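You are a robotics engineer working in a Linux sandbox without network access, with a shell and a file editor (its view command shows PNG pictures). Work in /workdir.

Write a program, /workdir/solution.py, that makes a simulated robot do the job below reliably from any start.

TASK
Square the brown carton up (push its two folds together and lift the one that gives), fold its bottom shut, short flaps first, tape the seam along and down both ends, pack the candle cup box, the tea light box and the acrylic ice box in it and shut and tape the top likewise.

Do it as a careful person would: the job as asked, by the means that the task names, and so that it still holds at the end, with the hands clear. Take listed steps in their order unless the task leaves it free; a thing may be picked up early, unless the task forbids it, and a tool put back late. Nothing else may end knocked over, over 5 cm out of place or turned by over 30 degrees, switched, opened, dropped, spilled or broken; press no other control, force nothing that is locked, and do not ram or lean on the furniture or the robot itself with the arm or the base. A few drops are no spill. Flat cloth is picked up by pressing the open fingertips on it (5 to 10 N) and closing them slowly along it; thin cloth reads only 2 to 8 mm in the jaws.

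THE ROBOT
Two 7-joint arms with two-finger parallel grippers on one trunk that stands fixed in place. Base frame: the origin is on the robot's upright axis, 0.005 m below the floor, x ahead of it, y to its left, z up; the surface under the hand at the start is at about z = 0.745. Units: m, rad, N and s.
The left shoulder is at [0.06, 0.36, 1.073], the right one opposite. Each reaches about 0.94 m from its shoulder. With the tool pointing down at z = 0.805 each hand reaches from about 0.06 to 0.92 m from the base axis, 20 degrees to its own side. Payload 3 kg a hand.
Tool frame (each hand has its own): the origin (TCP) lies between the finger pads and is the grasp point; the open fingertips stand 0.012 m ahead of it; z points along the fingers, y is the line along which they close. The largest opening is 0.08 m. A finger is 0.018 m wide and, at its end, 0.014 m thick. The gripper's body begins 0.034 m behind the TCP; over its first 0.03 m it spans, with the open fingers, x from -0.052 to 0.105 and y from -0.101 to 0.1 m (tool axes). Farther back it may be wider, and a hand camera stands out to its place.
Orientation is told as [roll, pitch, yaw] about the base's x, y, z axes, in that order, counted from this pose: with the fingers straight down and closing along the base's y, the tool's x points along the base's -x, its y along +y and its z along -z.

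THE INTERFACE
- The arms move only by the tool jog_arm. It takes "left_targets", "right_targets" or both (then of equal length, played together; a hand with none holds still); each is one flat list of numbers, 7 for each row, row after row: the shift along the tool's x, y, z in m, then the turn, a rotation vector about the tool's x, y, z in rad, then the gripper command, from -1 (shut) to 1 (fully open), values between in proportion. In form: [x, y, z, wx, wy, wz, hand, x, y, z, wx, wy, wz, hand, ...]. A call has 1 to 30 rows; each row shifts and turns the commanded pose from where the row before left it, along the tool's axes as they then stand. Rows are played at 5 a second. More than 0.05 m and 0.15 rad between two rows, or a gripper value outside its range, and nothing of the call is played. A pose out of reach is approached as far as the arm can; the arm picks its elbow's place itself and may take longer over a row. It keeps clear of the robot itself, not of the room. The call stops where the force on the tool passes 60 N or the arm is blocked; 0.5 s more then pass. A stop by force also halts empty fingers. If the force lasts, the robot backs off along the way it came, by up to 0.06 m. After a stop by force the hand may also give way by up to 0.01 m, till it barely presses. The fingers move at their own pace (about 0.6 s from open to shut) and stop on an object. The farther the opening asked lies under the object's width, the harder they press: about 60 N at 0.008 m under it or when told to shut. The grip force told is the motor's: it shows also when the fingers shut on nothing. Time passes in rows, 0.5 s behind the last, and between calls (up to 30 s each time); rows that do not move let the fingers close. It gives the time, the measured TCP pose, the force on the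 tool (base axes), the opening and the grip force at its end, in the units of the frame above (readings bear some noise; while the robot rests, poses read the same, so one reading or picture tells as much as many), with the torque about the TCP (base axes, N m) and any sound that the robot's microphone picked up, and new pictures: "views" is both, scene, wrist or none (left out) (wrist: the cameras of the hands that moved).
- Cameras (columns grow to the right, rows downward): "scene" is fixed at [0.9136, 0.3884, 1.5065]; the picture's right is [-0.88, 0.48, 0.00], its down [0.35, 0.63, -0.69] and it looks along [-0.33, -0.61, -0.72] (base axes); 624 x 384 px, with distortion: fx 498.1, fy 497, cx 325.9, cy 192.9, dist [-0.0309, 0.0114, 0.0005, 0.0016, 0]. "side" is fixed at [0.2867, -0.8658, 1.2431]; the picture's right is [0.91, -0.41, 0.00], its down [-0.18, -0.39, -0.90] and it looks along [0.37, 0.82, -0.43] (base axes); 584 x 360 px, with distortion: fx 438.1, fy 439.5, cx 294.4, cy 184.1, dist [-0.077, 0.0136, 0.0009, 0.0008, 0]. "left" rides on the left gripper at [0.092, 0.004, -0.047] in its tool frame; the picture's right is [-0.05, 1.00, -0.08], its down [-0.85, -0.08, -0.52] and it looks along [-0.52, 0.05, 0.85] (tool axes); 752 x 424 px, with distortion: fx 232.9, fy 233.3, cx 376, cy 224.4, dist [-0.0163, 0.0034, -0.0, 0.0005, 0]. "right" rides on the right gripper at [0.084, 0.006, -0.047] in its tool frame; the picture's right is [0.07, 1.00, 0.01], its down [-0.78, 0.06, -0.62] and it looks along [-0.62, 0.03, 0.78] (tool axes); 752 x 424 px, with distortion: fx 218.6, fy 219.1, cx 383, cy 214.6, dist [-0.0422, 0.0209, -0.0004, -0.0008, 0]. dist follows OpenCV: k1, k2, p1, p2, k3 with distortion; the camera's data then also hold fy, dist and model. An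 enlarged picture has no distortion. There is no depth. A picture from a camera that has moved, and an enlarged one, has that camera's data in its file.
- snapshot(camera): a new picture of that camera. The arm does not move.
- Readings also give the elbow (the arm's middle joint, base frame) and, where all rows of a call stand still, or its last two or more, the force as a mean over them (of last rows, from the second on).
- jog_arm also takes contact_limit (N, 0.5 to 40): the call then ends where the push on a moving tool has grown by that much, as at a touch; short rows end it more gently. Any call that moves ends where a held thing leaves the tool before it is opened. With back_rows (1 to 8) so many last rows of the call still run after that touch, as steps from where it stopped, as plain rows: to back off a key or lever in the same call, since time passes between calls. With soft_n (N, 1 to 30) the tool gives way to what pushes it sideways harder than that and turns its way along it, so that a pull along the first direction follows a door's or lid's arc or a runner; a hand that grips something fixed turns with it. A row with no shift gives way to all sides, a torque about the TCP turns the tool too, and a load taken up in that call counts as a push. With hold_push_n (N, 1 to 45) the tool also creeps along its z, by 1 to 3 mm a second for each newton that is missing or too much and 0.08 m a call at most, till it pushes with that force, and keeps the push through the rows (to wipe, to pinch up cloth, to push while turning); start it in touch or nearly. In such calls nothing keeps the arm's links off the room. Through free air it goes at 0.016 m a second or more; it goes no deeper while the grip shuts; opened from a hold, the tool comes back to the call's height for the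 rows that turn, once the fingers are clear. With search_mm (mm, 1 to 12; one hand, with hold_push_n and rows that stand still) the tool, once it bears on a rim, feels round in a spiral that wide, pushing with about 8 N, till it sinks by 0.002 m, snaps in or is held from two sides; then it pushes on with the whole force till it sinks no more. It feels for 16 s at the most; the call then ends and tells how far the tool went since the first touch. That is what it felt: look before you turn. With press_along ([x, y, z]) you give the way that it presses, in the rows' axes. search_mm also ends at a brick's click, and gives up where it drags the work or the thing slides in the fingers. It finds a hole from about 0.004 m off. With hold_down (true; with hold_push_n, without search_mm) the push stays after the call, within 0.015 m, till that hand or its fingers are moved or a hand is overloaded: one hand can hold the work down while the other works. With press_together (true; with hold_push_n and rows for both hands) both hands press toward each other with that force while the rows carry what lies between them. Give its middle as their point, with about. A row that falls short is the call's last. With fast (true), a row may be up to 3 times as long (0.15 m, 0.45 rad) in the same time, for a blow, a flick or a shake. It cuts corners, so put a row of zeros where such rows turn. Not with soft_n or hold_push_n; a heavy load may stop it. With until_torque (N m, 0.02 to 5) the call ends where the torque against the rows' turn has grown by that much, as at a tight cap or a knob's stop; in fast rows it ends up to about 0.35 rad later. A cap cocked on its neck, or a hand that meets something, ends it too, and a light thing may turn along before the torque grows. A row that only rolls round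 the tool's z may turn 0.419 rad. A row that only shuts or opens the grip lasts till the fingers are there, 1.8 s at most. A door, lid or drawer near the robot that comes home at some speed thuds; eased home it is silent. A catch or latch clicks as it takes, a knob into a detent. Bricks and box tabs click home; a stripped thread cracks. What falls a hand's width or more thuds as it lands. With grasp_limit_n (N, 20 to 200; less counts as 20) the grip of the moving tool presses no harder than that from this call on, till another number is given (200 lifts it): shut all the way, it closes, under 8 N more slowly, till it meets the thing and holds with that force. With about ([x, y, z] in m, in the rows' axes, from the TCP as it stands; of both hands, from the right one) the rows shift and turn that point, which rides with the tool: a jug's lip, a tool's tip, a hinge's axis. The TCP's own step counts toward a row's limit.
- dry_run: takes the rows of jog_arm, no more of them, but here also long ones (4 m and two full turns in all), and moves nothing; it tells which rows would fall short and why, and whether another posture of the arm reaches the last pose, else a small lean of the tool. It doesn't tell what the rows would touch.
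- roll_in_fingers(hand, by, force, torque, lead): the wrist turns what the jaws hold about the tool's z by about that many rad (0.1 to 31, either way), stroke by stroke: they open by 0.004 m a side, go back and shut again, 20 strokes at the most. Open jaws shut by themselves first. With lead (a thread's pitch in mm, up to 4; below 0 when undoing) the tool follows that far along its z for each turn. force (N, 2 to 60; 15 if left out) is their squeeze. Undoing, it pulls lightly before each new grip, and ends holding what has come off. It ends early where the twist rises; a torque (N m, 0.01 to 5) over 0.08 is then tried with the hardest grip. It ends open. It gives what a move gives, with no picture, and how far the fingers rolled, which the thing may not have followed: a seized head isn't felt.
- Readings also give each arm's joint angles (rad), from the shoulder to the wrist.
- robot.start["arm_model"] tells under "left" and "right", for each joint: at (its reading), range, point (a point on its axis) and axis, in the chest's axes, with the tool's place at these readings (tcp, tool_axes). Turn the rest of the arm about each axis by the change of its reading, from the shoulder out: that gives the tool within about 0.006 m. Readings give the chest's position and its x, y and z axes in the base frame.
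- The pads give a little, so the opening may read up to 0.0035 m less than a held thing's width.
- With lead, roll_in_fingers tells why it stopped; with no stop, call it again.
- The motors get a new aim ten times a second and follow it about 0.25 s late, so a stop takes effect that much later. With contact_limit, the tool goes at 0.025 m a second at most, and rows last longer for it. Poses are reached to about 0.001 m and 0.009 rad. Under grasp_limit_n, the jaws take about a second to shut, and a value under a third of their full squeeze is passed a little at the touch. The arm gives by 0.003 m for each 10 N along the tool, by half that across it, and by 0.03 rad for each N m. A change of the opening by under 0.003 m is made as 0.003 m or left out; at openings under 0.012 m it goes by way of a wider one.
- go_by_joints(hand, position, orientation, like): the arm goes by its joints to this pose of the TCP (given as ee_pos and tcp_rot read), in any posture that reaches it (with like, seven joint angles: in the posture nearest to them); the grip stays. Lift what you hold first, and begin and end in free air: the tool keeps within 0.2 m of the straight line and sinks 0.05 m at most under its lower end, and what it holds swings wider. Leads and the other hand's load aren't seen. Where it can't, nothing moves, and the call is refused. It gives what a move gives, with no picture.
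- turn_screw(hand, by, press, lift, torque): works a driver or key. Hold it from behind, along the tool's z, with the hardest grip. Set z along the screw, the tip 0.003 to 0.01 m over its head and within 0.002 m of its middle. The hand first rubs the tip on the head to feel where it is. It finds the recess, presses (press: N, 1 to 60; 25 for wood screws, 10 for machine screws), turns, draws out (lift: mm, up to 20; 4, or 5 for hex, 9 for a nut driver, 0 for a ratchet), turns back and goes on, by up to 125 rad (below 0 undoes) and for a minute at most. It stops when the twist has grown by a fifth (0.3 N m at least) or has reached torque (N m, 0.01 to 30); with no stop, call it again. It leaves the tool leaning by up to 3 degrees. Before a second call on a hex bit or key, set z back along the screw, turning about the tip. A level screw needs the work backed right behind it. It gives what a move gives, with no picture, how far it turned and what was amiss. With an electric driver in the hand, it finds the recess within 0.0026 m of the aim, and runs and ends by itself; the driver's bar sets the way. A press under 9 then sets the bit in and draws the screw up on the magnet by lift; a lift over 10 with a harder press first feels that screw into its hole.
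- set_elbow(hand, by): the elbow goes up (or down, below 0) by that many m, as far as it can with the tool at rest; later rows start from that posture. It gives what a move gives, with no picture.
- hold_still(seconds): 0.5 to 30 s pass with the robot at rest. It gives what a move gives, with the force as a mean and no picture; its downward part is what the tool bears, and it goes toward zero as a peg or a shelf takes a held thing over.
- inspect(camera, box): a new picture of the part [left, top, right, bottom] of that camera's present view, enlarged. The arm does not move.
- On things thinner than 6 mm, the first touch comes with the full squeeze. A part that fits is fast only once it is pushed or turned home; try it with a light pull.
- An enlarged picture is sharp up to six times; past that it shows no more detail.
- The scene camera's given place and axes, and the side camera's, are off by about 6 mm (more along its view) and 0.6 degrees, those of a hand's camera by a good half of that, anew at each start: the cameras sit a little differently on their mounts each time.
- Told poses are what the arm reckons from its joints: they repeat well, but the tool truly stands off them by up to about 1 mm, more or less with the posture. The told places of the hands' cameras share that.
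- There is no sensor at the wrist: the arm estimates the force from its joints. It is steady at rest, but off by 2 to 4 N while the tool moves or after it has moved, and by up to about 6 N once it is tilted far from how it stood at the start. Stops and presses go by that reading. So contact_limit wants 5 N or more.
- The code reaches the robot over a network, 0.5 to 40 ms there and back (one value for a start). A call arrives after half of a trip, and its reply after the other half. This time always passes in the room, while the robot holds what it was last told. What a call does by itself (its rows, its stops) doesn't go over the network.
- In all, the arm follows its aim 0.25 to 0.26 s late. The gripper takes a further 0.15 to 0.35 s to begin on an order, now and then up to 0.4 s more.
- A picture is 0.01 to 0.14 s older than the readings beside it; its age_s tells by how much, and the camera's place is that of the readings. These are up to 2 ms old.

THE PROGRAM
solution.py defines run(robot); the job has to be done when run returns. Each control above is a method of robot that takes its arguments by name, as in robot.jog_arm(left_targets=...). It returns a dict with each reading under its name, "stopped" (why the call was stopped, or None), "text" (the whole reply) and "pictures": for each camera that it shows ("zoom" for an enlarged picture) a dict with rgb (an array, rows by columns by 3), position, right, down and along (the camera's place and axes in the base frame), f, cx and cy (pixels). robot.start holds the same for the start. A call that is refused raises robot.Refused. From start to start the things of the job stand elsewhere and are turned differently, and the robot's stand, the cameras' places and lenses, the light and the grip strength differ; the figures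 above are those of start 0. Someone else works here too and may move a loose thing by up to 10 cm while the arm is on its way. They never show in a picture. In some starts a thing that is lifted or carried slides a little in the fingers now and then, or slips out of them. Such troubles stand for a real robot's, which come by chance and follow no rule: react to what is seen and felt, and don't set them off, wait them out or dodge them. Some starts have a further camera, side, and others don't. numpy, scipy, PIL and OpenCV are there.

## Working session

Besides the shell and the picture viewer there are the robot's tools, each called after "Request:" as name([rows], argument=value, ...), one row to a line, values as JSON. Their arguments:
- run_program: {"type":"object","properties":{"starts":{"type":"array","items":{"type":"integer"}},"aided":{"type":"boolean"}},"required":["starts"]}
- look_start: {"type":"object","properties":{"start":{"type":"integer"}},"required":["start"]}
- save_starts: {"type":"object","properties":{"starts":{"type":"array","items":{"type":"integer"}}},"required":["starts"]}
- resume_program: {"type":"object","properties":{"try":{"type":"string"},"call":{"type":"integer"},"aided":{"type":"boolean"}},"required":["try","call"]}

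Start 0 reads:
time: 0.0
left_ee_pos: [0.5604, 0.1801, 1.0121]
left_tcp_rot: [0.0, 0.001, -0.002]
left_ft_force: [0.0, 0.0, 0.0]
left_moment: [0.0, 0.0, 0.0]
left_finger_gap: 0.08
left_finger_force: 0.1
left_joint angles: [0.257, 0.019, 0.089, 2.204, -0.002, 0.916, 0.346]
left_elbow: [0.1441, 0.33, 1.387]
right_ee_pos: [0.6037, -0.2967, 0.9851]
right_tcp_rot: [0.002, 0.0, -0.002]
right_ft_force: [0.0, 0.0, 0.0]
right_moment: [0.0, 0.0, 0.0]
right_finger_gap: 0.08
right_finger_force: 0.0
right_joint angles: [0.086, 0.101, 0.031, 2.176, -0.003, 0.864, 0.119]
right_elbow: [0.1731, -0.348, 1.379]
chest position: [-0.0, 0.0001, 1.073]
chest axes: [[1.0, -0.0001, 0.0], [0.0001, 1.0, 0.0], [0.0, 0.0, 1.0]]
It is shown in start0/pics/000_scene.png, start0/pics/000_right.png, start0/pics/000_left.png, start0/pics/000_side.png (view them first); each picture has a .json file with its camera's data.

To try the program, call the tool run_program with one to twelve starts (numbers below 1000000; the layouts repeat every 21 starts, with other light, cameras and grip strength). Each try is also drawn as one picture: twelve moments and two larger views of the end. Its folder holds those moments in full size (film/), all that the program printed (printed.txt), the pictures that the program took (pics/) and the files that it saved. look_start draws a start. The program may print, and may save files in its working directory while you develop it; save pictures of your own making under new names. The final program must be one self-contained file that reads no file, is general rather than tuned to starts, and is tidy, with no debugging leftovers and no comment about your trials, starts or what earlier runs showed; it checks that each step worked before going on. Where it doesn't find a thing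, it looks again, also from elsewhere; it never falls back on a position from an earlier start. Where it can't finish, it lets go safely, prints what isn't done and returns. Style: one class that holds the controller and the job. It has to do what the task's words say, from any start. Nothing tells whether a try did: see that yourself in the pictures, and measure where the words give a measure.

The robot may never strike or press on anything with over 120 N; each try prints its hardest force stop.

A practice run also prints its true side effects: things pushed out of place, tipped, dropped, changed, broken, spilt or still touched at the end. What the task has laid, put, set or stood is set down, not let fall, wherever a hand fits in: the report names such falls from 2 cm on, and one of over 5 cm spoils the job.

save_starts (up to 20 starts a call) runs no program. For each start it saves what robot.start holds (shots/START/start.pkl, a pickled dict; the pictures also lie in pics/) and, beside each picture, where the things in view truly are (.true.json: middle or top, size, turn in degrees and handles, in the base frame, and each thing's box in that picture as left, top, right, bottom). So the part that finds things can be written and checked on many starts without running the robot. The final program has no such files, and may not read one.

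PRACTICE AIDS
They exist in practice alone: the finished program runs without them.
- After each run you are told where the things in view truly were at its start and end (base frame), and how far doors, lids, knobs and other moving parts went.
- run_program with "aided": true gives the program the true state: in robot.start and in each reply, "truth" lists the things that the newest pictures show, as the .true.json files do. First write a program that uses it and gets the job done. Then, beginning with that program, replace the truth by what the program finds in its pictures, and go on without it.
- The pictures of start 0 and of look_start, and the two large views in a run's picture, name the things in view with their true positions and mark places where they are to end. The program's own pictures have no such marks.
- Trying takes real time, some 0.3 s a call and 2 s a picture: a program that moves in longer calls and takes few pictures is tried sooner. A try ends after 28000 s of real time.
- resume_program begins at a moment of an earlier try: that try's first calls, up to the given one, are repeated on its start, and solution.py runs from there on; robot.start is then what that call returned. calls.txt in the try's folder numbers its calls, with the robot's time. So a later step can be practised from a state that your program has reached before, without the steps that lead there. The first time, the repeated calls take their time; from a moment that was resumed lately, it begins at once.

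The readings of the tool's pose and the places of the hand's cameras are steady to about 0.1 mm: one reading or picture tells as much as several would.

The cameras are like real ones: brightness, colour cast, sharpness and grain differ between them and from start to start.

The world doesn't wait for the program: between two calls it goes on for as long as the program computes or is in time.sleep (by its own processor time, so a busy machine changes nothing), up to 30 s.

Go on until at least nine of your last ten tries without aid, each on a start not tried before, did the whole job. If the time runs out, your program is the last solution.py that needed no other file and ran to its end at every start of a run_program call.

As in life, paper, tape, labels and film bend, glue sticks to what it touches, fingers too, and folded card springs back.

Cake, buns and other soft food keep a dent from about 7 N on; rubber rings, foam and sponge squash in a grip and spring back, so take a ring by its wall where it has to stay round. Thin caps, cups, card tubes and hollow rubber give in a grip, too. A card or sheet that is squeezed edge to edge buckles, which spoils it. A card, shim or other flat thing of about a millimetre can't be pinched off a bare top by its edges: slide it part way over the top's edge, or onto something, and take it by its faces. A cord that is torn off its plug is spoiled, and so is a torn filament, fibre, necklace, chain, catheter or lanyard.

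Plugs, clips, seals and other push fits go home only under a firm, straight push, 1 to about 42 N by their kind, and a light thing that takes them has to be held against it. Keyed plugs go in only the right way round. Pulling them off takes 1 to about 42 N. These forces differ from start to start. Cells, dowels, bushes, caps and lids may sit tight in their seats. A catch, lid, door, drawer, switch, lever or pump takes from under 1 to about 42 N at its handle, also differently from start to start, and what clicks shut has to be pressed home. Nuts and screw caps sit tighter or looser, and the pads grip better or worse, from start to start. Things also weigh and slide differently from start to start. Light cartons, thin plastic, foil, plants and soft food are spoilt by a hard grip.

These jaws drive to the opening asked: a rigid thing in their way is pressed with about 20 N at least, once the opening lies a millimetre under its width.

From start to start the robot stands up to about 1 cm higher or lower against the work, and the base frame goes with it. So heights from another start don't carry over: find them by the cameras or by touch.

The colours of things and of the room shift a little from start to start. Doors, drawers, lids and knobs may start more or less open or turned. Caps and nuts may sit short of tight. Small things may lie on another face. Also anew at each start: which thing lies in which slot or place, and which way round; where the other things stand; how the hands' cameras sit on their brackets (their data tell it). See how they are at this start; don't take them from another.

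```bash
cd /workdir; ls -laR . | head -50; nproc; free -g; python3 -V; for f in start0/pics/*.json; do echo $f; cat $f; echo; done
```

```text
.:
total 16
drwxr-xr-x  4 agent agent 4096 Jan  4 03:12 .
drwxr-xr-x 22 root  root  4096 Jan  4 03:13 ..
drwxr-xr-x  2 agent agent 4096 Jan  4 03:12 pics
drwxr-xr-x  3 agent agent 4096 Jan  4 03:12 start0

./pics:
total 8
drwxr-xr-x 2 agent agent 4096 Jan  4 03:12 .
drwxr-xr-x 4 agent agent 4096 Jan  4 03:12 ..

./start0:
total 12
drwxr-xr-x 3 agent agent 4096 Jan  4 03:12 .
drwxr-xr-x 4 agent agent 4096 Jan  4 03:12 ..
drwxr-xr-x 2 agent agent 4096 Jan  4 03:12 pics

./start0/pics:
total 1540
drwxr-xr-x 2 agent agent   4096 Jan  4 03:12 .
drwxr-xr-x 3 agent agent   4096 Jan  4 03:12 ..
-rw-r--r-- 1 agent agent    272 Jan  1  1970 000_left.json
-rw-r--r-- 1 agent agent 493696 Jan  1  1970 000_left.png
-rw-r--r-- 1 agent agent    277 Jan  1  1970 000_right.json
-rw-r--r-- 1 agent agent 380927 Jan  1  1970 000_right.png
-rw-r--r-- 1 agent agent    275 Jan  1  1970 000_scene.json
-rw-r--r-- 1 agent agent 345386 Jan  1  1970 000_scene.png
-rw-r--r-- 1 agent agent    276 Jan  1  1970 000_side.json
-rw-r--r-- 1 agent agent 324968 Jan  1  1970 000_side.png
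2
               total        used        free      shared  buff/cache   available
Mem:               3           0           3           0           0           3
Swap:              0           0           0
Python 3.13.15
start0/pics/000_left.json
{"position": [0.469, 0.1846, 1.0599], "right": [0.0459, 0.9954, 0.0836], "down": [0.8495, -0.0828, 0.5209], "along": [0.5254, 0.047, -0.8495], "f": 232.9, "cx": 376.0, "cy": 224.4, "fy": 233.3, "dist": [-0.0163, 0.0034, -0.0, 0.0005, 0], "model": "radial", "age_s": 0.049}
start0/pics/000_right.json
{"position": [0.52, -0.2915, 1.033], "right": [-0.0681, 0.9976, -0.0126], "down": [0.7775, 0.0609, 0.6259], "along": [0.6252, 0.0329, -0.7798], "f": 218.6, "cx": 383.0, "cy": 214.6, "fy": 219.1, "dist": [-0.0422, 0.0209, -0.0004, -0.0008, 0], "model": "radial", "age_s": 0.036}
start0/pics/000_scene.json
{"position": [0.9136, 0.3884, 1.5065], "right": [-0.8772, 0.4802, 0.0], "down": [0.3453, 0.6307, -0.695], "along": [-0.3337, -0.6096, -0.7191], "f": 498.1, "cx": 325.9, "cy": 192.9, "fy": 497.0, "dist": [-0.0309, 0.0114, 0.0005, 0.0016, 0], "model": "radial", "age_s": 0.045}
start0/pics/000_side.json
{"position": [0.2867, -0.8658, 1.2431], "right": [0.9101, -0.4144, 0.0], "down": [-0.1765, -0.3876, -0.9048], "along": [0.3749, 0.8235, -0.4259], "f": 438.1, "cx": 294.4, "cy": 184.1, "fy": 439.5, "dist": [-0.077, 0.0136, 0.0009, 0.0008, 0], "model": "radial", "age_s": 0.024}
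```

View /workdir/start0/pics/000_scene.png

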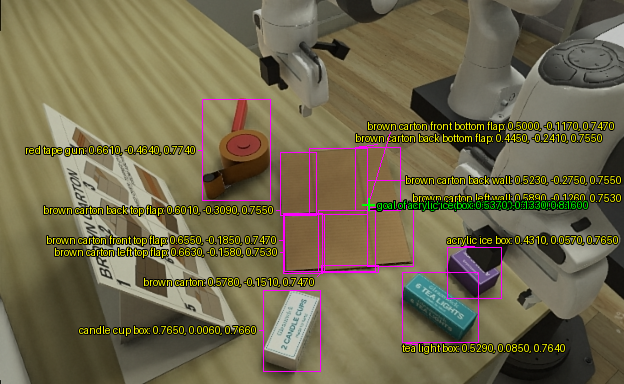

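View /workdir/start0/pics/000_right.png

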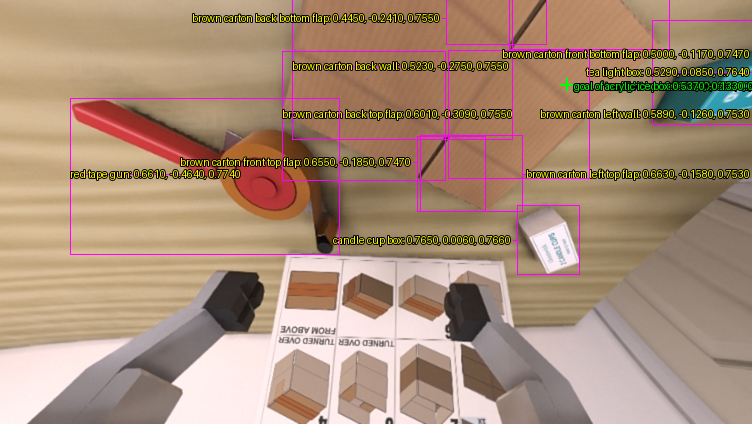

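View /workdir/start0/pics/000_left.png

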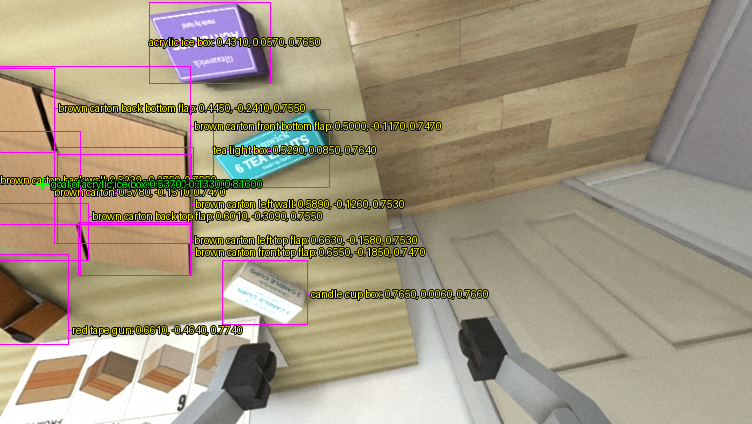

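View /workdir/start0/pics/000_side.png

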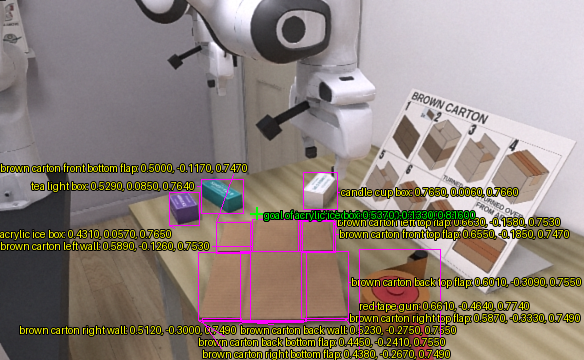

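Request:
save_starts(starts=[0,1,2,3,4,5,6,7,8,9,10])

```text
shots/0: start.pkl, pics/000_scene.true.json, pics/000_right.true.json, pics/000_left.true.json, pics/000_side.true.json
shots/1: start.pkl, pics/000_scene.true.json, pics/000_right.true.json, pics/000_left.true.json, pics/000_side.true.json
shots/2: start.pkl, pics/000_scene.true.json, pics/000_right.true.json, pics/000_left.true.json, pics/000_side.true.json
shots/3: start.pkl, pics/000_scene.true.json, pics/000_right.true.json, pics/000_left.true.json, pics/000_side.true.json
shots/4: start.pkl, pics/000_scene.true.json, pics/000_right.true.json, pics/000_left.true.json, pics/000_side.true.json
shots/5: start.pkl, pics/000_scene.true.json, pics/000_right.true.json, pics/000_left.true.json, pics/000_side.true.json
shots/6: start.pkl, pics/000_scene.true.json, pics/000_right.true.json, pics/000_left.true.json, pics/000_side.true.json
shots/7: start.pkl, pics/000_scene.true.json, pics/000_right.true.json, pics/000_left.true.json, pics/000_side.true.json
shots/8: start.pkl, pics/000_scene.true.json, pics/000_right.true.json, pics/000_left.true.json, pics/000_side.true.json
shots/9: start.pkl, pics/000_scene.true.json, pics/000_right.true.json, pics/000_left.true.json, pics/000_side.true.json
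shots/10: start.pkl, pics/000_scene.true.json, pics/000_right.true.json, pics/000_left.true.json, pics/000_side.true.json
```

```bash
cd /workdir; ls shots/0 shots/0/pics; python3 -c "
import json
for c in ['scene','side','right','left']:
    print(c); d=json.load(open(f'shots/0/pics/000_{c}.true.json'))
    print(type(d))
    for t in (d if isinstance(d,list) else [d]): print(t)
"; python3 -c "
import pickle
s=pickle.load(open('shots/0/start.pkl','rb'))
for k,v in s.items():
    if k=='pictures':
        for c,p in v.items(): print(c,{a:(b if a!='rgb' else b.shape) for a,b in p.items()})
    else: print(k,v)
"; pip list 2>/dev/null
```

```text
shots/0:
pics
start.pkl

shots/0/pics:
000_left.json
000_left.png
000_left.true.json
000_right.json
000_right.png
000_right.true.json
000_scene.json
000_scene.png
000_scene.true.json
000_side.json
000_side.png
000_side.true.json
scene
<class 'dict'>
{'time_s': 0.0, 'things': [{'name': 'brown carton', 'centre': [0.578, -0.151, 0.747], 'size': [0.19, 0.101, 0.004], 'yaw': -114.0, 'tilt': 0, 'foot_top_z': [0.745, 0.748], 'box': [321, 265, 378, 272]}, {'name': 'candle cup box', 'centre': [0.765, 0.006, 0.766], 'size': [0.115, 0.052, 0.042], 'yaw': -137.0, 'tilt': 0, 'foot_top_z': [0.745, 0.787], 'box': [263, 290, 320, 371]}, {'name': 'brown carton inside', 'top': [0.537, -0.133, 0.816], 'size': [0.178, 0.123], 'yaw': -114.0}, {'name': 'tea light box', 'centre': [0.529, 0.085, 0.764], 'size': [0.12, 0.042, 0.038], 'yaw': 107.0, 'tilt': 0, 'foot_top_z': [0.745, 0.783], 'box': [402, 272, 478, 342]}, {'name': 'acrylic ice box', 'centre': [0.431, 0.057, 0.765], 'size': [0.075, 0.05, 0.04], 'yaw': -87.0, 'tilt': 0, 'foot_top_z': [0.745, 0.785], 'box': [447, 247, 501, 298]}, {'name': 'brown carton back top flap', 'centre': [0.601, -0.309,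 0.755], 'handles': [[0.625, -0.319, 0.755]], 'moves': 'turns', 'axis': [0.4, 0.92, 0.0], 'pivot': [0.57, -0.295, 0.755], 'now': 0.0, 'shut_open': [90.0, 0.0], 'box': [280, 152, 316, 215]}, {'name': 'brown carton right top flap', 'centre': [0.587, -0.333, 0.749], 'handles': [[0.611, -0.343, 0.749]], 'moves': 'turns', 'axis': [-0.4, -0.92, 0.03], 'pivot': [0.555, -0.319, 0.749], 'now': -0.0, 'shut_open': [90.0, 0.0]}, {'name': 'brown carton back wall', 'centre': [0.523, -0.275, 0.755], 'moves': 'turns', 'axis': [-0.92, 0.4, 0.0], 'pivot': [0.485, -0.362, 0.753], 'now': 178.0, 'shut_open': [90.0, 0.0], 'box': [309, 148, 367, 214]}, {'name': 'brown carton right wall', 'centre': [0.512, -0.3, 0.749], 'moves': 'turns', 'axis': [-0.92, 0.4, 0.0], 'pivot': [0.539, -0.238, 0.748], 'now': 2.0, 'shut_open': [90.0, 0.0]}, {'name': 'red tape gun', 'centre': [0.661, -0.464, 0.774], 'size': [0.307, 0.125, 0.058], 'yaw': 61.0, 'tilt': 0, 'foot_top_z': [0.745, 0.803], 'handles': [[0.631, -0.554, 0.774]], 'box': [202, 99, 270, 200]}, {'name': 'brown carton front top flap', 'centre': [0.655, -0.185, 0.747], 'handles': [[0.679, -0.196, 0.747]], 'moves': 'turns', 'axis': [-0.4, -0.92, 0.0], 'pivot': [0.624, -0.171, 0.747], 'now': 0.0, 'shut_open': [90.0, 0.0], 'box': [283, 213, 322, 273]}, {'name': 'brown carton left top flap', 'centre': [0.663, -0.158, 0.753], 'handles': [[0.687, -0.169, 0.753]], 'moves': 'turns', 'axis': [0.4, 0.92, -0.03], 'pivot': [0.631, -0.145, 0.753], 'now': 0.0, 'shut_open': [90.0, 0.0], 'box': [284, 214, 324, 271]}, {'name': 'brown carton back bottom flap', 'centre': [0.445, -0.241, 0.755], 'handles': [[0.409, -0.258, 0.755]], 'moves': 'turns', 'axis': [-0.4, -0.92, 0.0], 'pivot': [0.477, -0.254, 0.755], 'now': 0.0, 'shut_open': [90.0, 0.0], 'box': [355, 147, 400,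 210]}, {'name': 'brown carton left wall', 'centre': [0.589, -0.126, 0.753], 'moves': 'turns', 'axis': [-0.92, 0.4, 0.0], 'pivot': [0.562, -0.188, 0.754], 'now': 2.0, 'shut_open': [90.0, 0.0], 'box': [318, 210, 375, 271]}, {'name': 'brown carton right bottom flap', 'centre': [0.438, -0.267, 0.749], 'handles': [[0.423, -0.237, 0.748]], 'moves': 'turns', 'axis': [0.4, 0.92, -0.03], 'pivot': [0.47, -0.281, 0.749], 'now': -0.0, 'shut_open': [90.0, 0.0]}, {'name': 'brown carton front bottom flap', 'centre': [0.5, -0.117, 0.747], 'handles': [[0.488, -0.079, 0.747]], 'moves': 'turns', 'axis': [0.4, 0.92, 0.0], 'pivot': [0.531, -0.131, 0.747], 'now': 0.0, 'shut_open': [90.0, 0.0], 'box': [367, 207, 413, 266]}]}
side
<class 'dict'>
{'time_s': 0.0, 'things': [{'name': 'brown carton', 'centre': [0.578, -0.151, 0.747], 'size': [0.19, 0.101, 0.004], 'yaw': -114.0, 'tilt': 0, 'foot_top_z': [0.745, 0.748]}, {'name': 'candle cup box', 'centre': [0.765, 0.006, 0.766], 'size': [0.115, 0.052, 0.042], 'yaw': -137.0, 'tilt': 0, 'foot_top_z': [0.745, 0.787], 'box': [303, 172, 337, 209]}, {'name': 'brown carton inside', 'top': [0.537, -0.133, 0.816], 'size': [0.178, 0.123], 'yaw': -114.0}, {'name': 'tea light box', 'centre': [0.529, 0.085, 0.764], 'size': [0.12, 0.042, 0.038], 'yaw': 107.0, 'tilt': 0, 'foot_top_z': [0.745, 0.783], 'box': [201, 179, 243, 213]}, {'name': 'acrylic ice box', 'centre': [0.431, 0.057, 0.765], 'size': [0.075, 0.05, 0.04], 'yaw': -87.0, 'tilt': 0, 'foot_top_z': [0.745, 0.785], 'box': [169, 192, 199, 225]}, {'name': 'brown carton back top flap', 'centre': [0.601, -0.309, 0.755], 'handles': [[0.625, -0.319, 0.755]], 'moves': 'turns', 'axis': [0.4, 0.92, 0.0], 'pivot': [0.57, -0.295, 0.755], 'now': 0.0, 'shut_open': [90.0, 0.0], 'box': [301, 251, 348, 318]}, {'name': 'brown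 carton right top flap', 'centre': [0.587, -0.333, 0.749], 'handles': [[0.611, -0.343, 0.749]], 'moves': 'turns', 'axis': [-0.4, -0.92, 0.03], 'pivot': [0.555, -0.319, 0.749], 'now': -0.0, 'shut_open': [90.0, 0.0], 'box': [305, 318, 345, 320]}, {'name': 'brown carton back wall', 'centre': [0.523, -0.275, 0.755], 'moves': 'turns', 'axis': [-0.92, 0.4, 0.0], 'pivot': [0.485, -0.362, 0.753], 'now': 178.0, 'shut_open': [90.0, 0.0], 'box': [240, 251, 306, 321]}, {'name': 'brown carton right wall', 'centre': [0.512, -0.3, 0.749], 'moves': 'turns', 'axis': [-0.92, 0.4, 0.0], 'pivot': [0.539, -0.238, 0.748], 'now': 2.0, 'shut_open': [90.0, 0.0], 'box': [243, 320, 303, 322]}, {'name': 'red tape gun', 'centre': [0.661, -0.464, 0.774], 'size': [0.307, 0.125, 0.058], 'yaw': 61.0, 'tilt': 0, 'foot_top_z': [0.745, 0.803], 'handles': [[0.631, -0.554, 0.774]], 'box': [359, 249, 440, 375]}, {'name': 'brown carton front top flap', 'centre': [0.655, -0.185, 0.747], 'handles': [[0.679, -0.196, 0.747]], 'moves': 'turns', 'axis': [-0.4, -0.92, 0.0], 'pivot': [0.624, -0.171, 0.747], 'now': 0.0, 'shut_open': [90.0, 0.0], 'box': [302, 221, 335, 252]}, {'name': 'brown carton left top flap', 'centre': [0.663, -0.158, 0.753], 'handles': [[0.687, -0.169, 0.753]], 'moves': 'turns', 'axis': [0.4, 0.92, -0.03], 'pivot': [0.631, -0.145, 0.753], 'now': 0.0, 'shut_open': [90.0, 0.0], 'box': [298, 220, 333, 251]}, {'name': 'brown carton back bottom flap', 'centre': [0.445, -0.241, 0.755], 'handles': [[0.409, -0.258, 0.755]], 'moves': 'turns', 'axis': [-0.4, -0.92, 0.0], 'pivot': [0.477, -0.254, 0.755], 'now': 0.0, 'shut_open': [90.0, 0.0], 'box': [198, 252, 250, 320]}, {'name': 'brown carton left wall', 'centre': [0.589, -0.126, 0.753], 'moves': 'turns', 'axis': [-0.92, 0.4, 0.0], 'pivot': [0.562, -0.188,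 0.754], 'now': 2.0, 'shut_open': [90.0, 0.0], 'box': [252, 219, 300, 251]}, {'name': 'brown carton right bottom flap', 'centre': [0.438, -0.267, 0.749], 'handles': [[0.423, -0.237, 0.748]], 'moves': 'turns', 'axis': [0.4, 0.92, -0.03], 'pivot': [0.47, -0.281, 0.749], 'now': -0.0, 'shut_open': [90.0, 0.0], 'box': [202, 318, 241, 321]}, {'name': 'brown carton front bottom flap', 'centre': [0.5, -0.117, 0.747], 'handles': [[0.488, -0.079, 0.747]], 'moves': 'turns', 'axis': [0.4, 0.92, 0.0], 'pivot': [0.531, -0.131, 0.747], 'now': 0.0, 'shut_open': [90.0, 0.0], 'box': [216, 222, 250, 253]}]}
right
<class 'dict'>
{'time_s': 0.0, 'things': [{'name': 'brown carton', 'centre': [0.578, -0.151, 0.747], 'size': [0.19, 0.101, 0.004], 'yaw': -114.0, 'tilt': 0, 'foot_top_z': [0.745, 0.748]}, {'name': 'candle cup box', 'centre': [0.765, 0.006, 0.766], 'size': [0.115, 0.052, 0.042], 'yaw': -137.0, 'tilt': 0, 'foot_top_z': [0.745, 0.787], 'box': [517, 205, 579, 274]}, {'name': 'brown carton inside', 'top': [0.537, -0.133, 0.816], 'size': [0.178, 0.123], 'yaw': -114.0}, {'name': 'tea light box', 'centre': [0.529, 0.085, 0.764], 'size': [0.12, 0.042, 0.038], 'yaw': 107.0, 'tilt': 0, 'foot_top_z': [0.745, 0.783], 'box': [652, 20, 851, 124]}, {'name': 'acrylic ice box', 'centre': [0.431, 0.057, 0.765], 'size': [0.075, 0.05, 0.04], 'yaw': -87.0, 'tilt': 0, 'foot_top_z': [0.745, 0.785]}, {'name': 'brown carton back top flap', 'centre': [0.601, -0.309, 0.755], 'handles': [[0.625, -0.319, 0.755]], 'moves': 'turns', 'axis': [0.4, 0.92, 0.0], 'pivot': [0.57, -0.295, 0.755], 'now': 0.0, 'shut_open': [90.0, 0.0], 'box': [282, 51, 445, 180]}, {'name': 'brown carton right top flap', 'centre': [0.587, -0.333, 0.749], 'handles': [[0.611, -0.343, 0.749]], 'moves': 'turns', 'axis': [-0.4, -0.92, 0.03], 'pivot':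 [0.555, -0.319, 0.749], 'now': -0.0, 'shut_open': [90.0, 0.0]}, {'name': 'brown carton back wall', 'centre': [0.523, -0.275, 0.755], 'moves': 'turns', 'axis': [-0.92, 0.4, 0.0], 'pivot': [0.485, -0.362, 0.753], 'now': 178.0, 'shut_open': [90.0, 0.0], 'box': [292, -8, 512, 139]}, {'name': 'brown carton right wall', 'centre': [0.512, -0.3, 0.749], 'moves': 'turns', 'axis': [-0.92, 0.4, 0.0], 'pivot': [0.539, -0.238, 0.748], 'now': 2.0, 'shut_open': [90.0, 0.0]}, {'name': 'red tape gun', 'centre': [0.661, -0.464, 0.774], 'size': [0.307, 0.125, 0.058], 'yaw': 61.0, 'tilt': 0, 'foot_top_z': [0.745, 0.803], 'handles': [[0.631, -0.554, 0.774]], 'box': [70, 98, 339, 254]}, {'name': 'brown carton front top flap', 'centre': [0.655, -0.185, 0.747], 'handles': [[0.679, -0.196, 0.747]], 'moves': 'turns', 'axis': [-0.4, -0.92, 0.0], 'pivot': [0.624, -0.171, 0.747], 'now': 0.0, 'shut_open': [90.0, 0.0], 'box': [417, 136, 485, 211]}, {'name': 'brown carton left top flap', 'centre': [0.663, -0.158, 0.753], 'handles': [[0.687, -0.169, 0.753]], 'moves': 'turns', 'axis': [0.4, 0.92, -0.03], 'pivot': [0.631, -0.145, 0.753], 'now': 0.0, 'shut_open': [90.0, 0.0], 'box': [420, 135, 522, 211]}, {'name': 'brown carton back bottom flap', 'centre': [0.445, -0.241, 0.755], 'handles': [[0.409, -0.258, 0.755]], 'moves': 'turns', 'axis': [-0.4, -0.92, 0.0], 'pivot': [0.477, -0.254, 0.755], 'now': 0.0, 'shut_open': [90.0, 0.0], 'box': [446, -9, 546, 44]}, {'name': 'brown carton left wall', 'centre': [0.589, -0.126, 0.753], 'moves': 'turns', 'axis': [-0.92, 0.4, 0.0], 'pivot': [0.562, -0.188, 0.754], 'now': 2.0, 'shut_open': [90.0, 0.0], 'box': [448, 50, 589, 178]}, {'name': 'brown carton right bottom flap', 'centre': [0.438, -0.267, 0.749], 'handles': [[0.423, -0.237, 0.748]], 'moves': 'turns', 'axis':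 [0.4, 0.92, -0.03], 'pivot': [0.47, -0.281, 0.749], 'now': -0.0, 'shut_open': [90.0, 0.0]}, {'name': 'brown carton front bottom flap', 'centre': [0.5, -0.117, 0.747], 'handles': [[0.488, -0.079, 0.747]], 'moves': 'turns', 'axis': [0.4, 0.92, 0.0], 'pivot': [0.531, -0.131, 0.747], 'now': 0.0, 'shut_open': [90.0, 0.0], 'box': [509, -20, 669, 49]}]}
left
<class 'dict'>
{'time_s': 0.0, 'things': [{'name': 'brown carton', 'centre': [0.578, -0.151, 0.747], 'size': [0.19, 0.101, 0.004], 'yaw': -114.0, 'tilt': 0, 'foot_top_z': [0.745, 0.748], 'box': [54, 147, 193, 243]}, {'name': 'candle cup box', 'centre': [0.765, 0.006, 0.766], 'size': [0.115, 0.052, 0.042], 'yaw': -137.0, 'tilt': 0, 'foot_top_z': [0.745, 0.787], 'box': [222, 260, 307, 324]}, {'name': 'brown carton inside', 'top': [0.537, -0.133, 0.816], 'size': [0.178, 0.123], 'yaw': -114.0}, {'name': 'tea light box', 'centre': [0.529, 0.085, 0.764], 'size': [0.12, 0.042, 0.038], 'yaw': 107.0, 'tilt': 0, 'foot_top_z': [0.745, 0.783], 'box': [213, 109, 329, 187]}, {'name': 'acrylic ice box', 'centre': [0.431, 0.057, 0.765], 'size': [0.075, 0.05, 0.04], 'yaw': -87.0, 'tilt': 0, 'foot_top_z': [0.745, 0.785], 'box': [149, 2, 270, 83]}, {'name': 'brown carton back top flap', 'centre': [0.601, -0.309, 0.755], 'handles': [[0.625, -0.319, 0.755]], 'moves': 'turns', 'axis': [0.4, 0.92, 0.0], 'pivot': [0.57, -0.295, 0.755], 'now': 0.0, 'shut_open': [90.0, 0.0], 'box': [-28, 203, 88, 260]}, {'name': 'brown carton right top flap', 'centre': [0.587, -0.333, 0.749], 'handles': [[0.611, -0.343, 0.749]], 'moves': 'turns', 'axis': [-0.4, -0.92, 0.03], 'pivot': [0.555, -0.319, 0.749], 'now': -0.0, 'shut_open': [90.0, 0.0]}, {'name': 'brown carton back wall', 'centre': [0.523, -0.275, 0.755], 'moves': 'turns', 'axis': [-0.92, 0.4, 0.0], 'pivot':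 [0.485, -0.362, 0.753], 'now': 178.0, 'shut_open': [90.0, 0.0], 'box': [-28, 131, 80, 224]}, {'name': 'brown carton right wall', 'centre': [0.512, -0.3, 0.749], 'moves': 'turns', 'axis': [-0.92, 0.4, 0.0], 'pivot': [0.539, -0.238, 0.748], 'now': 2.0, 'shut_open': [90.0, 0.0]}, {'name': 'red tape gun', 'centre': [0.661, -0.464, 0.774], 'size': [0.307, 0.125, 0.058], 'yaw': 61.0, 'tilt': 0, 'foot_top_z': [0.745, 0.803], 'handles': [[0.631, -0.554, 0.774]], 'box': [-28, 254, 68, 344]}, {'name': 'brown carton front top flap', 'centre': [0.655, -0.185, 0.747], 'handles': [[0.679, -0.196, 0.747]], 'moves': 'turns', 'axis': [-0.4, -0.92, 0.0], 'pivot': [0.624, -0.171, 0.747], 'now': 0.0, 'shut_open': [90.0, 0.0], 'box': [78, 224, 191, 275]}, {'name': 'brown carton left top flap', 'centre': [0.663, -0.158, 0.753], 'handles': [[0.687, -0.169, 0.753]], 'moves': 'turns', 'axis': [0.4, 0.92, -0.03], 'pivot': [0.631, -0.145, 0.753], 'now': 0.0, 'shut_open': [90.0, 0.0], 'box': [80, 222, 190, 275]}, {'name': 'brown carton back bottom flap', 'centre': [0.445, -0.241, 0.755], 'handles': [[0.409, -0.258, 0.755]], 'moves': 'turns', 'axis': [-0.4, -0.92, 0.0], 'pivot': [0.477, -0.254, 0.755], 'now': 0.0, 'shut_open': [90.0, 0.0], 'box': [-29, 68, 54, 152]}, {'name': 'brown carton left wall', 'centre': [0.589, -0.126, 0.753], 'moves': 'turns', 'axis': [-0.92, 0.4, 0.0], 'pivot': [0.562, -0.188, 0.754], 'now': 2.0, 'shut_open': [90.0, 0.0], 'box': [57, 154, 191, 243]}, {'name': 'brown carton right bottom flap', 'centre': [0.438, -0.267, 0.749], 'handles': [[0.423, -0.237, 0.748]], 'moves': 'turns', 'axis': [0.4, 0.92, -0.03], 'pivot': [0.47, -0.281, 0.749], 'now': -0.0, 'shut_open': [90.0, 0.0]}, {'name': 'brown carton front bottom flap', 'centre': [0.5, -0.117, 0.747], 'handles': [[0.488,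 -0.079, 0.747]], 'moves': 'turns', 'axis': [0.4, 0.92, 0.0], 'pivot': [0.531, -0.131, 0.747], 'now': 0.0, 'shut_open': [90.0, 0.0], 'box': [-25, 66, 190, 183]}]}
stopped None
text time: 0.0
left_ee_pos: [0.5604, 0.1801, 1.0121]
left_tcp_rot: [0.0, 0.001, -0.002]
left_ft_force: [0.0, 0.0, 0.0]
left_moment: [0.0, 0.0, 0.0]
left_finger_gap: 0.08
left_finger_force: 0.1
left_joint angles: [0.257, 0.019, 0.089, 2.204, -0.002, 0.916, 0.346]
left_elbow: [0.1441, 0.33, 1.387]
right_ee_pos: [0.6037, -0.2967, 0.9851]
right_tcp_rot: [0.002, 0.0, -0.002]
right_ft_force: [0.0, 0.0, 0.0]
right_moment: [0.0, 0.0, 0.0]
right_finger_gap: 0.08
right_finger_force: 0.0
right_joint angles: [0.086, 0.101, 0.031, 2.176, -0.003, 0.864, 0.119]
right_elbow: [0.1731, -0.348, 1.379]
chest position: [-0.0, 0.0001, 1.073]
chest axes: [[1.0, -0.0001, 0.0], [0.0001, 1.0, 0.0], [0.0, 0.0, 1.0]]
time 0.0
left_ee_pos [0.5604, 0.1801, 1.0121]
left_tcp_rot [0.0, 0.001, -0.002]
left_ft_force [0.0, 0.0, 0.0]
left_moment [0.0, 0.0, 0.0]
left_finger_gap 0.08
left_finger_force 0.1
left_joint angles [0.257, 0.019, 0.089, 2.204, -0.002, 0.916, 0.346]
left_elbow [0.1441, 0.33, 1.387]
right_ee_pos [0.6037, -0.2967, 0.9851]
right_tcp_rot [0.002, 0.0, -0.002]
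right_ft_force [0.0, 0.0, 0.0]
right_moment [0.0, 0.0, 0.0]
right_finger_gap 0.08
right_finger_force 0.0
right_joint angles [0.086, 0.101, 0.031, 2.176, -0.003, 0.864, 0.119]
right_elbow [0.1731, -0.348, 1.379]
chest position [-0.0, 0.0001, 1.073]
chest axes [[1.0, -0.0001, 0.0], [0.0001, 1.0, 0.0], [0.0, 0.0, 1.0]]
scene {'position': array([0.9136, 0.3884, 1.5065]), 'right': array([-0.8772,  0.4802,  0.    ]), 'down': array([ 0.3453,  0.6307, -0.695 ]), 'along': array([-0.3337, -0.6096, -0.7191]), 'f': 498.1, 'cx': 325.9, 'cy': 192.9, 'fy': 497.0, 'dist': array([-0.0309,  0.0114,  0.0005,  0.0016,  0.    ]), 'model': 'radial', 'age_s': 0.045, 'rgb': (384, 624, 3)}
right {'position': array([ 0.52  , -0.2915,  1.033 ]), 'right': array([-0.0681,  0.9976, -0.0126]), 'down': array([0.7775, 0.0609, 0.6259]), 'along': array([ 0.6252,  0.0329, -0.7798]), 'f': 218.6, 'cx': 383.0, 'cy': 214.6, 'fy': 219.1, 'dist': array([-0.0422,  0.0209, -0.0004, -0.0008,  0.    ]), 'model': 'radial', 'age_s': 0.036, 'rgb': (424, 752, 3)}
left {'position': array([0.469 , 0.1846, 1.0599]), 'right': array([0.0459, 0.9954, 0.0836]), 'down': array([ 0.8495, -0.0828,  0.5209]), 'along': array([ 0.5254,  0.047 , -0.8495]), 'f': 232.9, 'cx': 376.0, 'cy': 224.4, 'fy': 233.3, 'dist': array([-0.0163,  0.0034, -0.    ,  0.0005,  0.    ]), 'model': 'radial', 'age_s': 0.049, 'rgb': (424, 752, 3)}
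side {'position': array([ 0.2867, -0.8658,  1.2431]), 'right': array([ 0.9101, -0.4144,  0.    ]), 'down': array([-0.1765, -0.3876, -0.9048]), 'along': array([ 0.3749,  0.8235, -0.4259]), 'f': 438.1, 'cx': 294.4, 'cy': 184.1, 'fy': 439.5, 'dist': array([-0.077 ,  0.0136,  0.0009,  0.0008,  0.    ]), 'model': 'radial', 'age_s': 0.024, 'rgb': (360, 584, 3)}
arm_model {'left': {'at': [0.25674, 0.0199, 0.08849, 2.20522, -0.00209, 0.9163, 0.34558], 'range': [[-2.86234, 2.86234], [-1.72788, 1.72788], [-2.86234, 2.86234], [0.10472, 3.03687], [-2.86234, 2.86234], [-0.57596, 3.12414], [-3.64774, 2.07694]], 'point': [[0.06, 0.36, 0.0], [0.06, 0.36, 0.0], [0.0661, 0.3584, 0.3159], [0.1437, 0.3305, 0.3143], [0.4776, 0.2101, 0.1461], [0.4776, 0.2101, 0.1461], [0.5604, 0.1802, 0.0391]], 'axis': [[0.0, 0.0, -1.0], [0.2539, 0.9672, 0.0], [-0.0193, 0.0051, -0.9998], [0.3383, 0.941, -0.0018], [-0.7463, 0.2695, 0.6086], [0.3396, 0.9406, 0.0], [-0.0002, 0.0001, 1.0]], 'slides': [False, False, False, False, False, False, False], 'tcp': [0.5604, 0.1802, -0.0609], 'tool_axes': [[-1.0, 0.001, -0.0002], [0.001, 1.0, -0.0001], [0.0002, -0.0001, -1.0]]}, 'right': {'at': [0.08482, 0.10158, 0.03124, 2.1766, -0.00262, 0.86376, 0.11851], 'range': [[-2.86234, 2.86234], [-1.72788, 1.72788], [-2.86234, 2.86234], [0.10472, 3.03687], [-2.86234, 2.86234], [-0.57596, 3.12414], [-3.64774, 2.07694]], 'point': [[0.06, -0.36, 0.0], [0.06, -0.36, 0.0], [0.0919, -0.3573, 0.3144], [0.1735, -0.3478, 0.306], [0.5166, -0.3073, 0.1192], [0.5166, -0.3073, 0.1192], [0.6039, -0.2968, 0.0122]], 'axis': [[0.0, 0.0, 1.0], [-0.0847, 0.9964, 0.0], [0.1011, 0.0086, 0.9948], [-0.1156, 0.9933, 0.0032], [0.7548, 0.0899, -0.6498], [-0.1173, 0.9931, 0.0011], [-0.0005, 0.0011, -1.0]], 'slides': [False, False, False, False, False, False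, False], 'tcp': [0.6039, -0.2967, -0.0878], 'tool_axes': [[-1.0, 0.0009, 0.0005], [0.0009, 1.0, 0.0011], [-0.0005, 0.0011, -1.0]]}}
```

```bash
cd /workdir; mkdir -p tmp; cat > show.py <<'E'
import sys,json,glob
for s in sys.argv[1:]:
    seen={}
    for f in glob.glob(f'shots/{s}/pics/*.true.json'):
        for t in json.load(open(f))['things']: seen[t['name']]=t
    print('start',s)
    for n,t in sorted(seen.items()):
        if 'flap' in n or 'wall' in n: continue
        print('  ',n,t.get('centre',t.get('top')),t['size'],t['yaw'],t.get('foot_top_z'),t.get('handles',''))
E
python3 show.py 0 1 2 3 4 5 6 7 8 9 10
python3 -c "
import pickle,numpy as np,cv2
ims=[]
for s in range(11):
    d=pickle.load(open(f'shots/{s}/start.pkl','rb'))
    ims.append(cv2.resize(d['pictures']['scene']['rgb'],(624,384))[:,:,::-1])
    print(s,d['pictures']['scene']['position'],d['pictures']['scene']['rgb'].shape, d['pictures']['scene']['f'],list(d['pictures']), d['left_ee_pos'],d['right_ee_pos'], d['chest position'])
ims.append(ims[0]*0)
cv2.imwrite('tmp/a.png',np.vstack([np.hstack(ims[i*3:i*3+3]) for i in range(4)]))
"
```

```text
start 0
   acrylic ice box [0.431, 0.057, 0.765] [0.075, 0.05, 0.04] -87.0 [0.745, 0.785] 
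   brown carton [0.578, -0.151, 0.747] [0.19, 0.101, 0.004] -114.0 [0.745, 0.748] 
   brown carton inside [0.537, -0.133, 0.816] [0.178, 0.123] -114.0 None 
   candle cup box [0.765, 0.006, 0.766] [0.115, 0.052, 0.042] -137.0 [0.745, 0.787] 
   red tape gun [0.661, -0.464, 0.774] [0.307, 0.125, 0.058] 61.0 [0.745, 0.803] [[0.631, -0.554, 0.774]]
   tea light box [0.529, 0.085, 0.764] [0.12, 0.042, 0.038] 107.0 [0.745, 0.783] 
start 1
   acrylic ice box [0.683, -0.035, 0.768] [0.075, 0.05, 0.04] 132.0 [0.748, 0.788] 
   brown carton [0.579, -0.194, 0.749] [0.19, 0.101, 0.004] -60.0 [0.748, 0.751] 
   brown carton inside [0.54, -0.216, 0.819] [0.178, 0.123] -60.0 None 
   candle cup box [0.466, -0.067, 0.769] [0.115, 0.052, 0.042] 30.0 [0.748, 0.79] 
   tea light box [0.59, 0.057, 0.767] [0.12, 0.042, 0.038] 138.0 [0.748, 0.786] 
start 2
   acrylic ice box [0.708, 0.13, 0.76] [0.075, 0.05, 0.04] 111.0 [0.74, 0.78] 
   brown carton [0.657, -0.168, 0.742] [0.19, 0.101, 0.004] -73.0 [0.74, 0.743] 
   brown carton inside [0.614, -0.181, 0.811] [0.178, 0.123] -73.0 None 
   candle cup box [0.78, -0.039, 0.761] [0.115, 0.052, 0.042] 122.0 [0.74, 0.782] 
   tea light box [0.46, -0.009, 0.759] [0.12, 0.042, 0.038] 114.0 [0.74, 0.778] 
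start 3
   acrylic ice box [0.575, 0.15, 0.755] [0.075, 0.05, 0.04] -140.0 [0.735, 0.775] 
   brown carton [0.666, -0.001, 0.737] [0.19, 0.101, 0.004] -74.0 [0.735, 0.739] 
   brown carton inside [0.623, -0.014, 0.806] [0.178, 0.123] -74.0 None 
   candle cup box [0.448, 0.035, 0.756] [0.115, 0.052, 0.042] -32.0 [0.735, 0.777] 
   red tape gun [0.831, -0.341, 0.764] [0.307, 0.125, 0.058] 7.0 [0.735, 0.793] [[0.74, -0.369, 0.764]]
   tea light box [0.461, 0.11, 0.754] [0.12, 0.042, 0.038] -38.0 [0.735, 0.773] 
start 4
   acrylic ice box [0.694, 0.132, 0.765] [0.075, 0.05, 0.04] -83.0 [0.745, 0.785] 
   brown carton [0.67, -0.178, 0.747] [0.19, 0.101, 0.004] -64.0 [0.745, 0.748] 
   brown carton inside [0.63, -0.197, 0.816] [0.178, 0.123] -64.0 None 
   candle cup box [0.432, 0.028, 0.766] [0.115, 0.052, 0.042] 99.0 [0.745, 0.787] 
   tea light box [0.557, 0.047, 0.764] [0.12, 0.042, 0.038] -57.0 [0.745, 0.783] 
start 5
   acrylic ice box [0.615, 0.154, 0.769] [0.075, 0.05, 0.04] 2.0 [0.749, 0.789] 
   brown carton [0.639, -0.043, 0.751] [0.19, 0.101, 0.004] -63.0 [0.749, 0.753] 
   brown carton inside [0.599, -0.064, 0.82] [0.178, 0.123] -63.0 None 
   candle cup box [0.43, 0.059, 0.77] [0.115, 0.052, 0.042] -71.0 [0.749, 0.791] 
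   tea light box [0.501, 0.238, 0.768] [0.12, 0.042, 0.038] 143.0 [0.749, 0.787] 
start 6
   acrylic ice box [0.624, 0.16, 0.752] [0.075, 0.05, 0.04] 144.0 [0.732, 0.772] 
   brown carton [0.605, -0.138, 0.734] [0.19, 0.101, 0.004] -36.0 [0.732, 0.736] 
   brown carton inside [0.579, -0.174, 0.803] [0.178, 0.123] -36.0 None 
   candle cup box [0.533, 0.09, 0.753] [0.115, 0.052, 0.042] 37.0 [0.732, 0.774] 
   leaflet [0.9, 0.114, 0.865] [0.42, 0.193, 0.265] -67.0 [0.732, 0.998] 
   tea light box [0.478, -0.012, 0.751] [0.12, 0.042, 0.038] 136.0 [0.732, 0.77] 
start 7
   acrylic ice box [0.788, -0.052, 0.766] [0.075, 0.05, 0.04] 101.0 [0.746, 0.786] 
   brown carton [0.714, -0.282, 0.748] [0.19, 0.101, 0.004] -66.0 [0.746, 0.75] 
   brown carton inside [0.673, -0.299, 0.817] [0.178, 0.123] -66.0 None 
   candle cup box [0.505, -0.096, 0.767] [0.115, 0.052, 0.042] 165.0 [0.746, 0.788] 
   tea light box [0.653, -0.095, 0.765] [0.12, 0.042, 0.038] -59.0 [0.746, 0.784] 
start 8
   acrylic ice box [0.658, 0.187, 0.755] [0.075, 0.05, 0.04] -68.0 [0.735, 0.775] 
   brown carton [0.636, -0.215, 0.737] [0.19, 0.101, 0.004] -44.0 [0.735, 0.738] 
   brown carton inside [0.605, -0.247, 0.806] [0.178, 0.123] -44.0 None 
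   candle cup box [0.482, -0.029, 0.756] [0.115, 0.052, 0.042] -85.0 [0.735, 0.777] 
   leaflet [0.952, 0.088, 0.867] [0.42, 0.193, 0.265] -39.0 [0.735, 1.0] 
   tea light box [0.668, 0.028, 0.754] [0.12, 0.042, 0.038] 157.0 [0.735, 0.773] 
start 9
   acrylic ice box [0.641, 0.012, 0.755] [0.075, 0.05, 0.04] -65.0 [0.735, 0.775] 
   brown carton [0.708, -0.217, 0.737] [0.19, 0.101, 0.004] -78.0 [0.735, 0.739] 
   brown carton inside [0.665, -0.226, 0.806] [0.178, 0.123] -78.0 None 
   candle cup box [0.46, -0.111, 0.756] [0.115, 0.052, 0.042] 132.0 [0.735, 0.777] 
   leaflet [0.935, 0.012, 0.868] [0.42, 0.193, 0.265] -41.0 [0.735, 1.0] 
   tea light box [0.517, -0.03, 0.754] [0.12, 0.042, 0.038] -67.0 [0.735, 0.773] 
start 10
   acrylic ice box [0.386, 0.137, 0.751] [0.075, 0.05, 0.04] -33.0 [0.731, 0.771] 
   brown carton [0.656, 0.088, 0.733] [0.19, 0.101, 0.004] 64.0 [0.731, 0.735] 
   brown carton inside [0.696, 0.068, 0.802] [0.178, 0.123] 64.0 None 
   candle cup box [0.524, 0.375, 0.752] [0.115, 0.052, 0.042] -117.0 [0.731, 0.773] 
   leaflet [0.924, 0.389, 0.864] [0.42, 0.193, 0.265] -19.0 [0.731, 0.997] 
   tea light box [0.417, 0.244, 0.75] [0.12, 0.042, 0.038] -151.0 [0.731, 0.769] 
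0 [0.9136 0.3884 1.5065] (384, 624, 3) 498.1 ['scene', 'right', 'left', 'side'] [0.5604, 0.1801, 1.0121] [0.6037, -0.2967, 0.9851] [-0.0, 0.0001, 1.073]
1 [ 0.8922 -1.0268  1.7602] (384, 624, 3) 503.1 ['scene', 'right', 'left', 'side'] [0.4823, 0.0523, 1.0295] [0.479, -0.4296, 0.985] [0.0001, 0.0002, 1.0731]
2 [0.0873 0.1155 1.5839] (384, 624, 3) 441.6 ['scene', 'right', 'left', 'side'] [0.5759, 0.204, 1.0021] [0.4866, -0.3022, 0.9992] [0.0, 0.0001, 1.073]
3 [ 1.2076 -0.0802  1.4395] (384, 624, 3) 425.2 ['scene', 'right', 'left', 'side'] [0.528, 0.2439, 1.0576] [0.6151, -0.1966, 1.0346] [0.0, -0.0001, 1.0728]
4 [-0.0172  0.2591  1.3479] (384, 624, 3) 456.5 ['scene', 'right', 'left', 'side'] [0.6475, 0.2337, 1.0265] [0.5067, -0.3409, 1.0494] [0.0, -0.0, 1.0731]
5 [ 1.0032 -0.609   1.3765] (384, 624, 3) 477.7 ['scene', 'right', 'left', 'side'] [0.4849, 0.2307, 1.0286] [0.5856, -0.2194, 0.986] [-0.0001, 0.0, 1.0729]
6 [ 1.1774 -0.2196  1.5041] (384, 624, 3) 435.5 ['scene', 'right', 'left', 'side'] [0.5609, 0.1054, 1.0212] [0.5131, -0.3204, 0.9911] [0.0001, -0.0, 1.073]
7 [ 0.6729 -0.8369  1.5698] (384, 624, 3) 467.0 ['scene', 'right', 'left', 'side'] [0.4084, 0.0416, 1.0588] [0.4693, -0.4061, 0.9817] [0.0, -0.0001, 1.0729]
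8 [ 1.1222 -0.9037  1.7183] (384, 624, 3) 513.2 ['scene', 'right', 'left', 'side'] [0.6827, 0.15, 0.9754] [0.5631, -0.3796, 1.0662] [0.0001, -0.0, 1.073]
9 [ 0.6939 -0.6896  1.5394] (384, 624, 3) 497.4 ['scene', 'right', 'left', 'side'] [0.6401, 0.1356, 1.0329] [0.4252, -0.3231, 1.0005] [0.0002, 0.0001, 1.0731]
10 [ 1.0034 -0.222   1.609 ] (384, 624, 3) 503.1 ['scene', 'right', 'left', 'side'] [0.5848, 0.3752, 0.9909] [0.5405, -0.1036, 1.003] [-0.0001, 0.0001, 1.0729]
```

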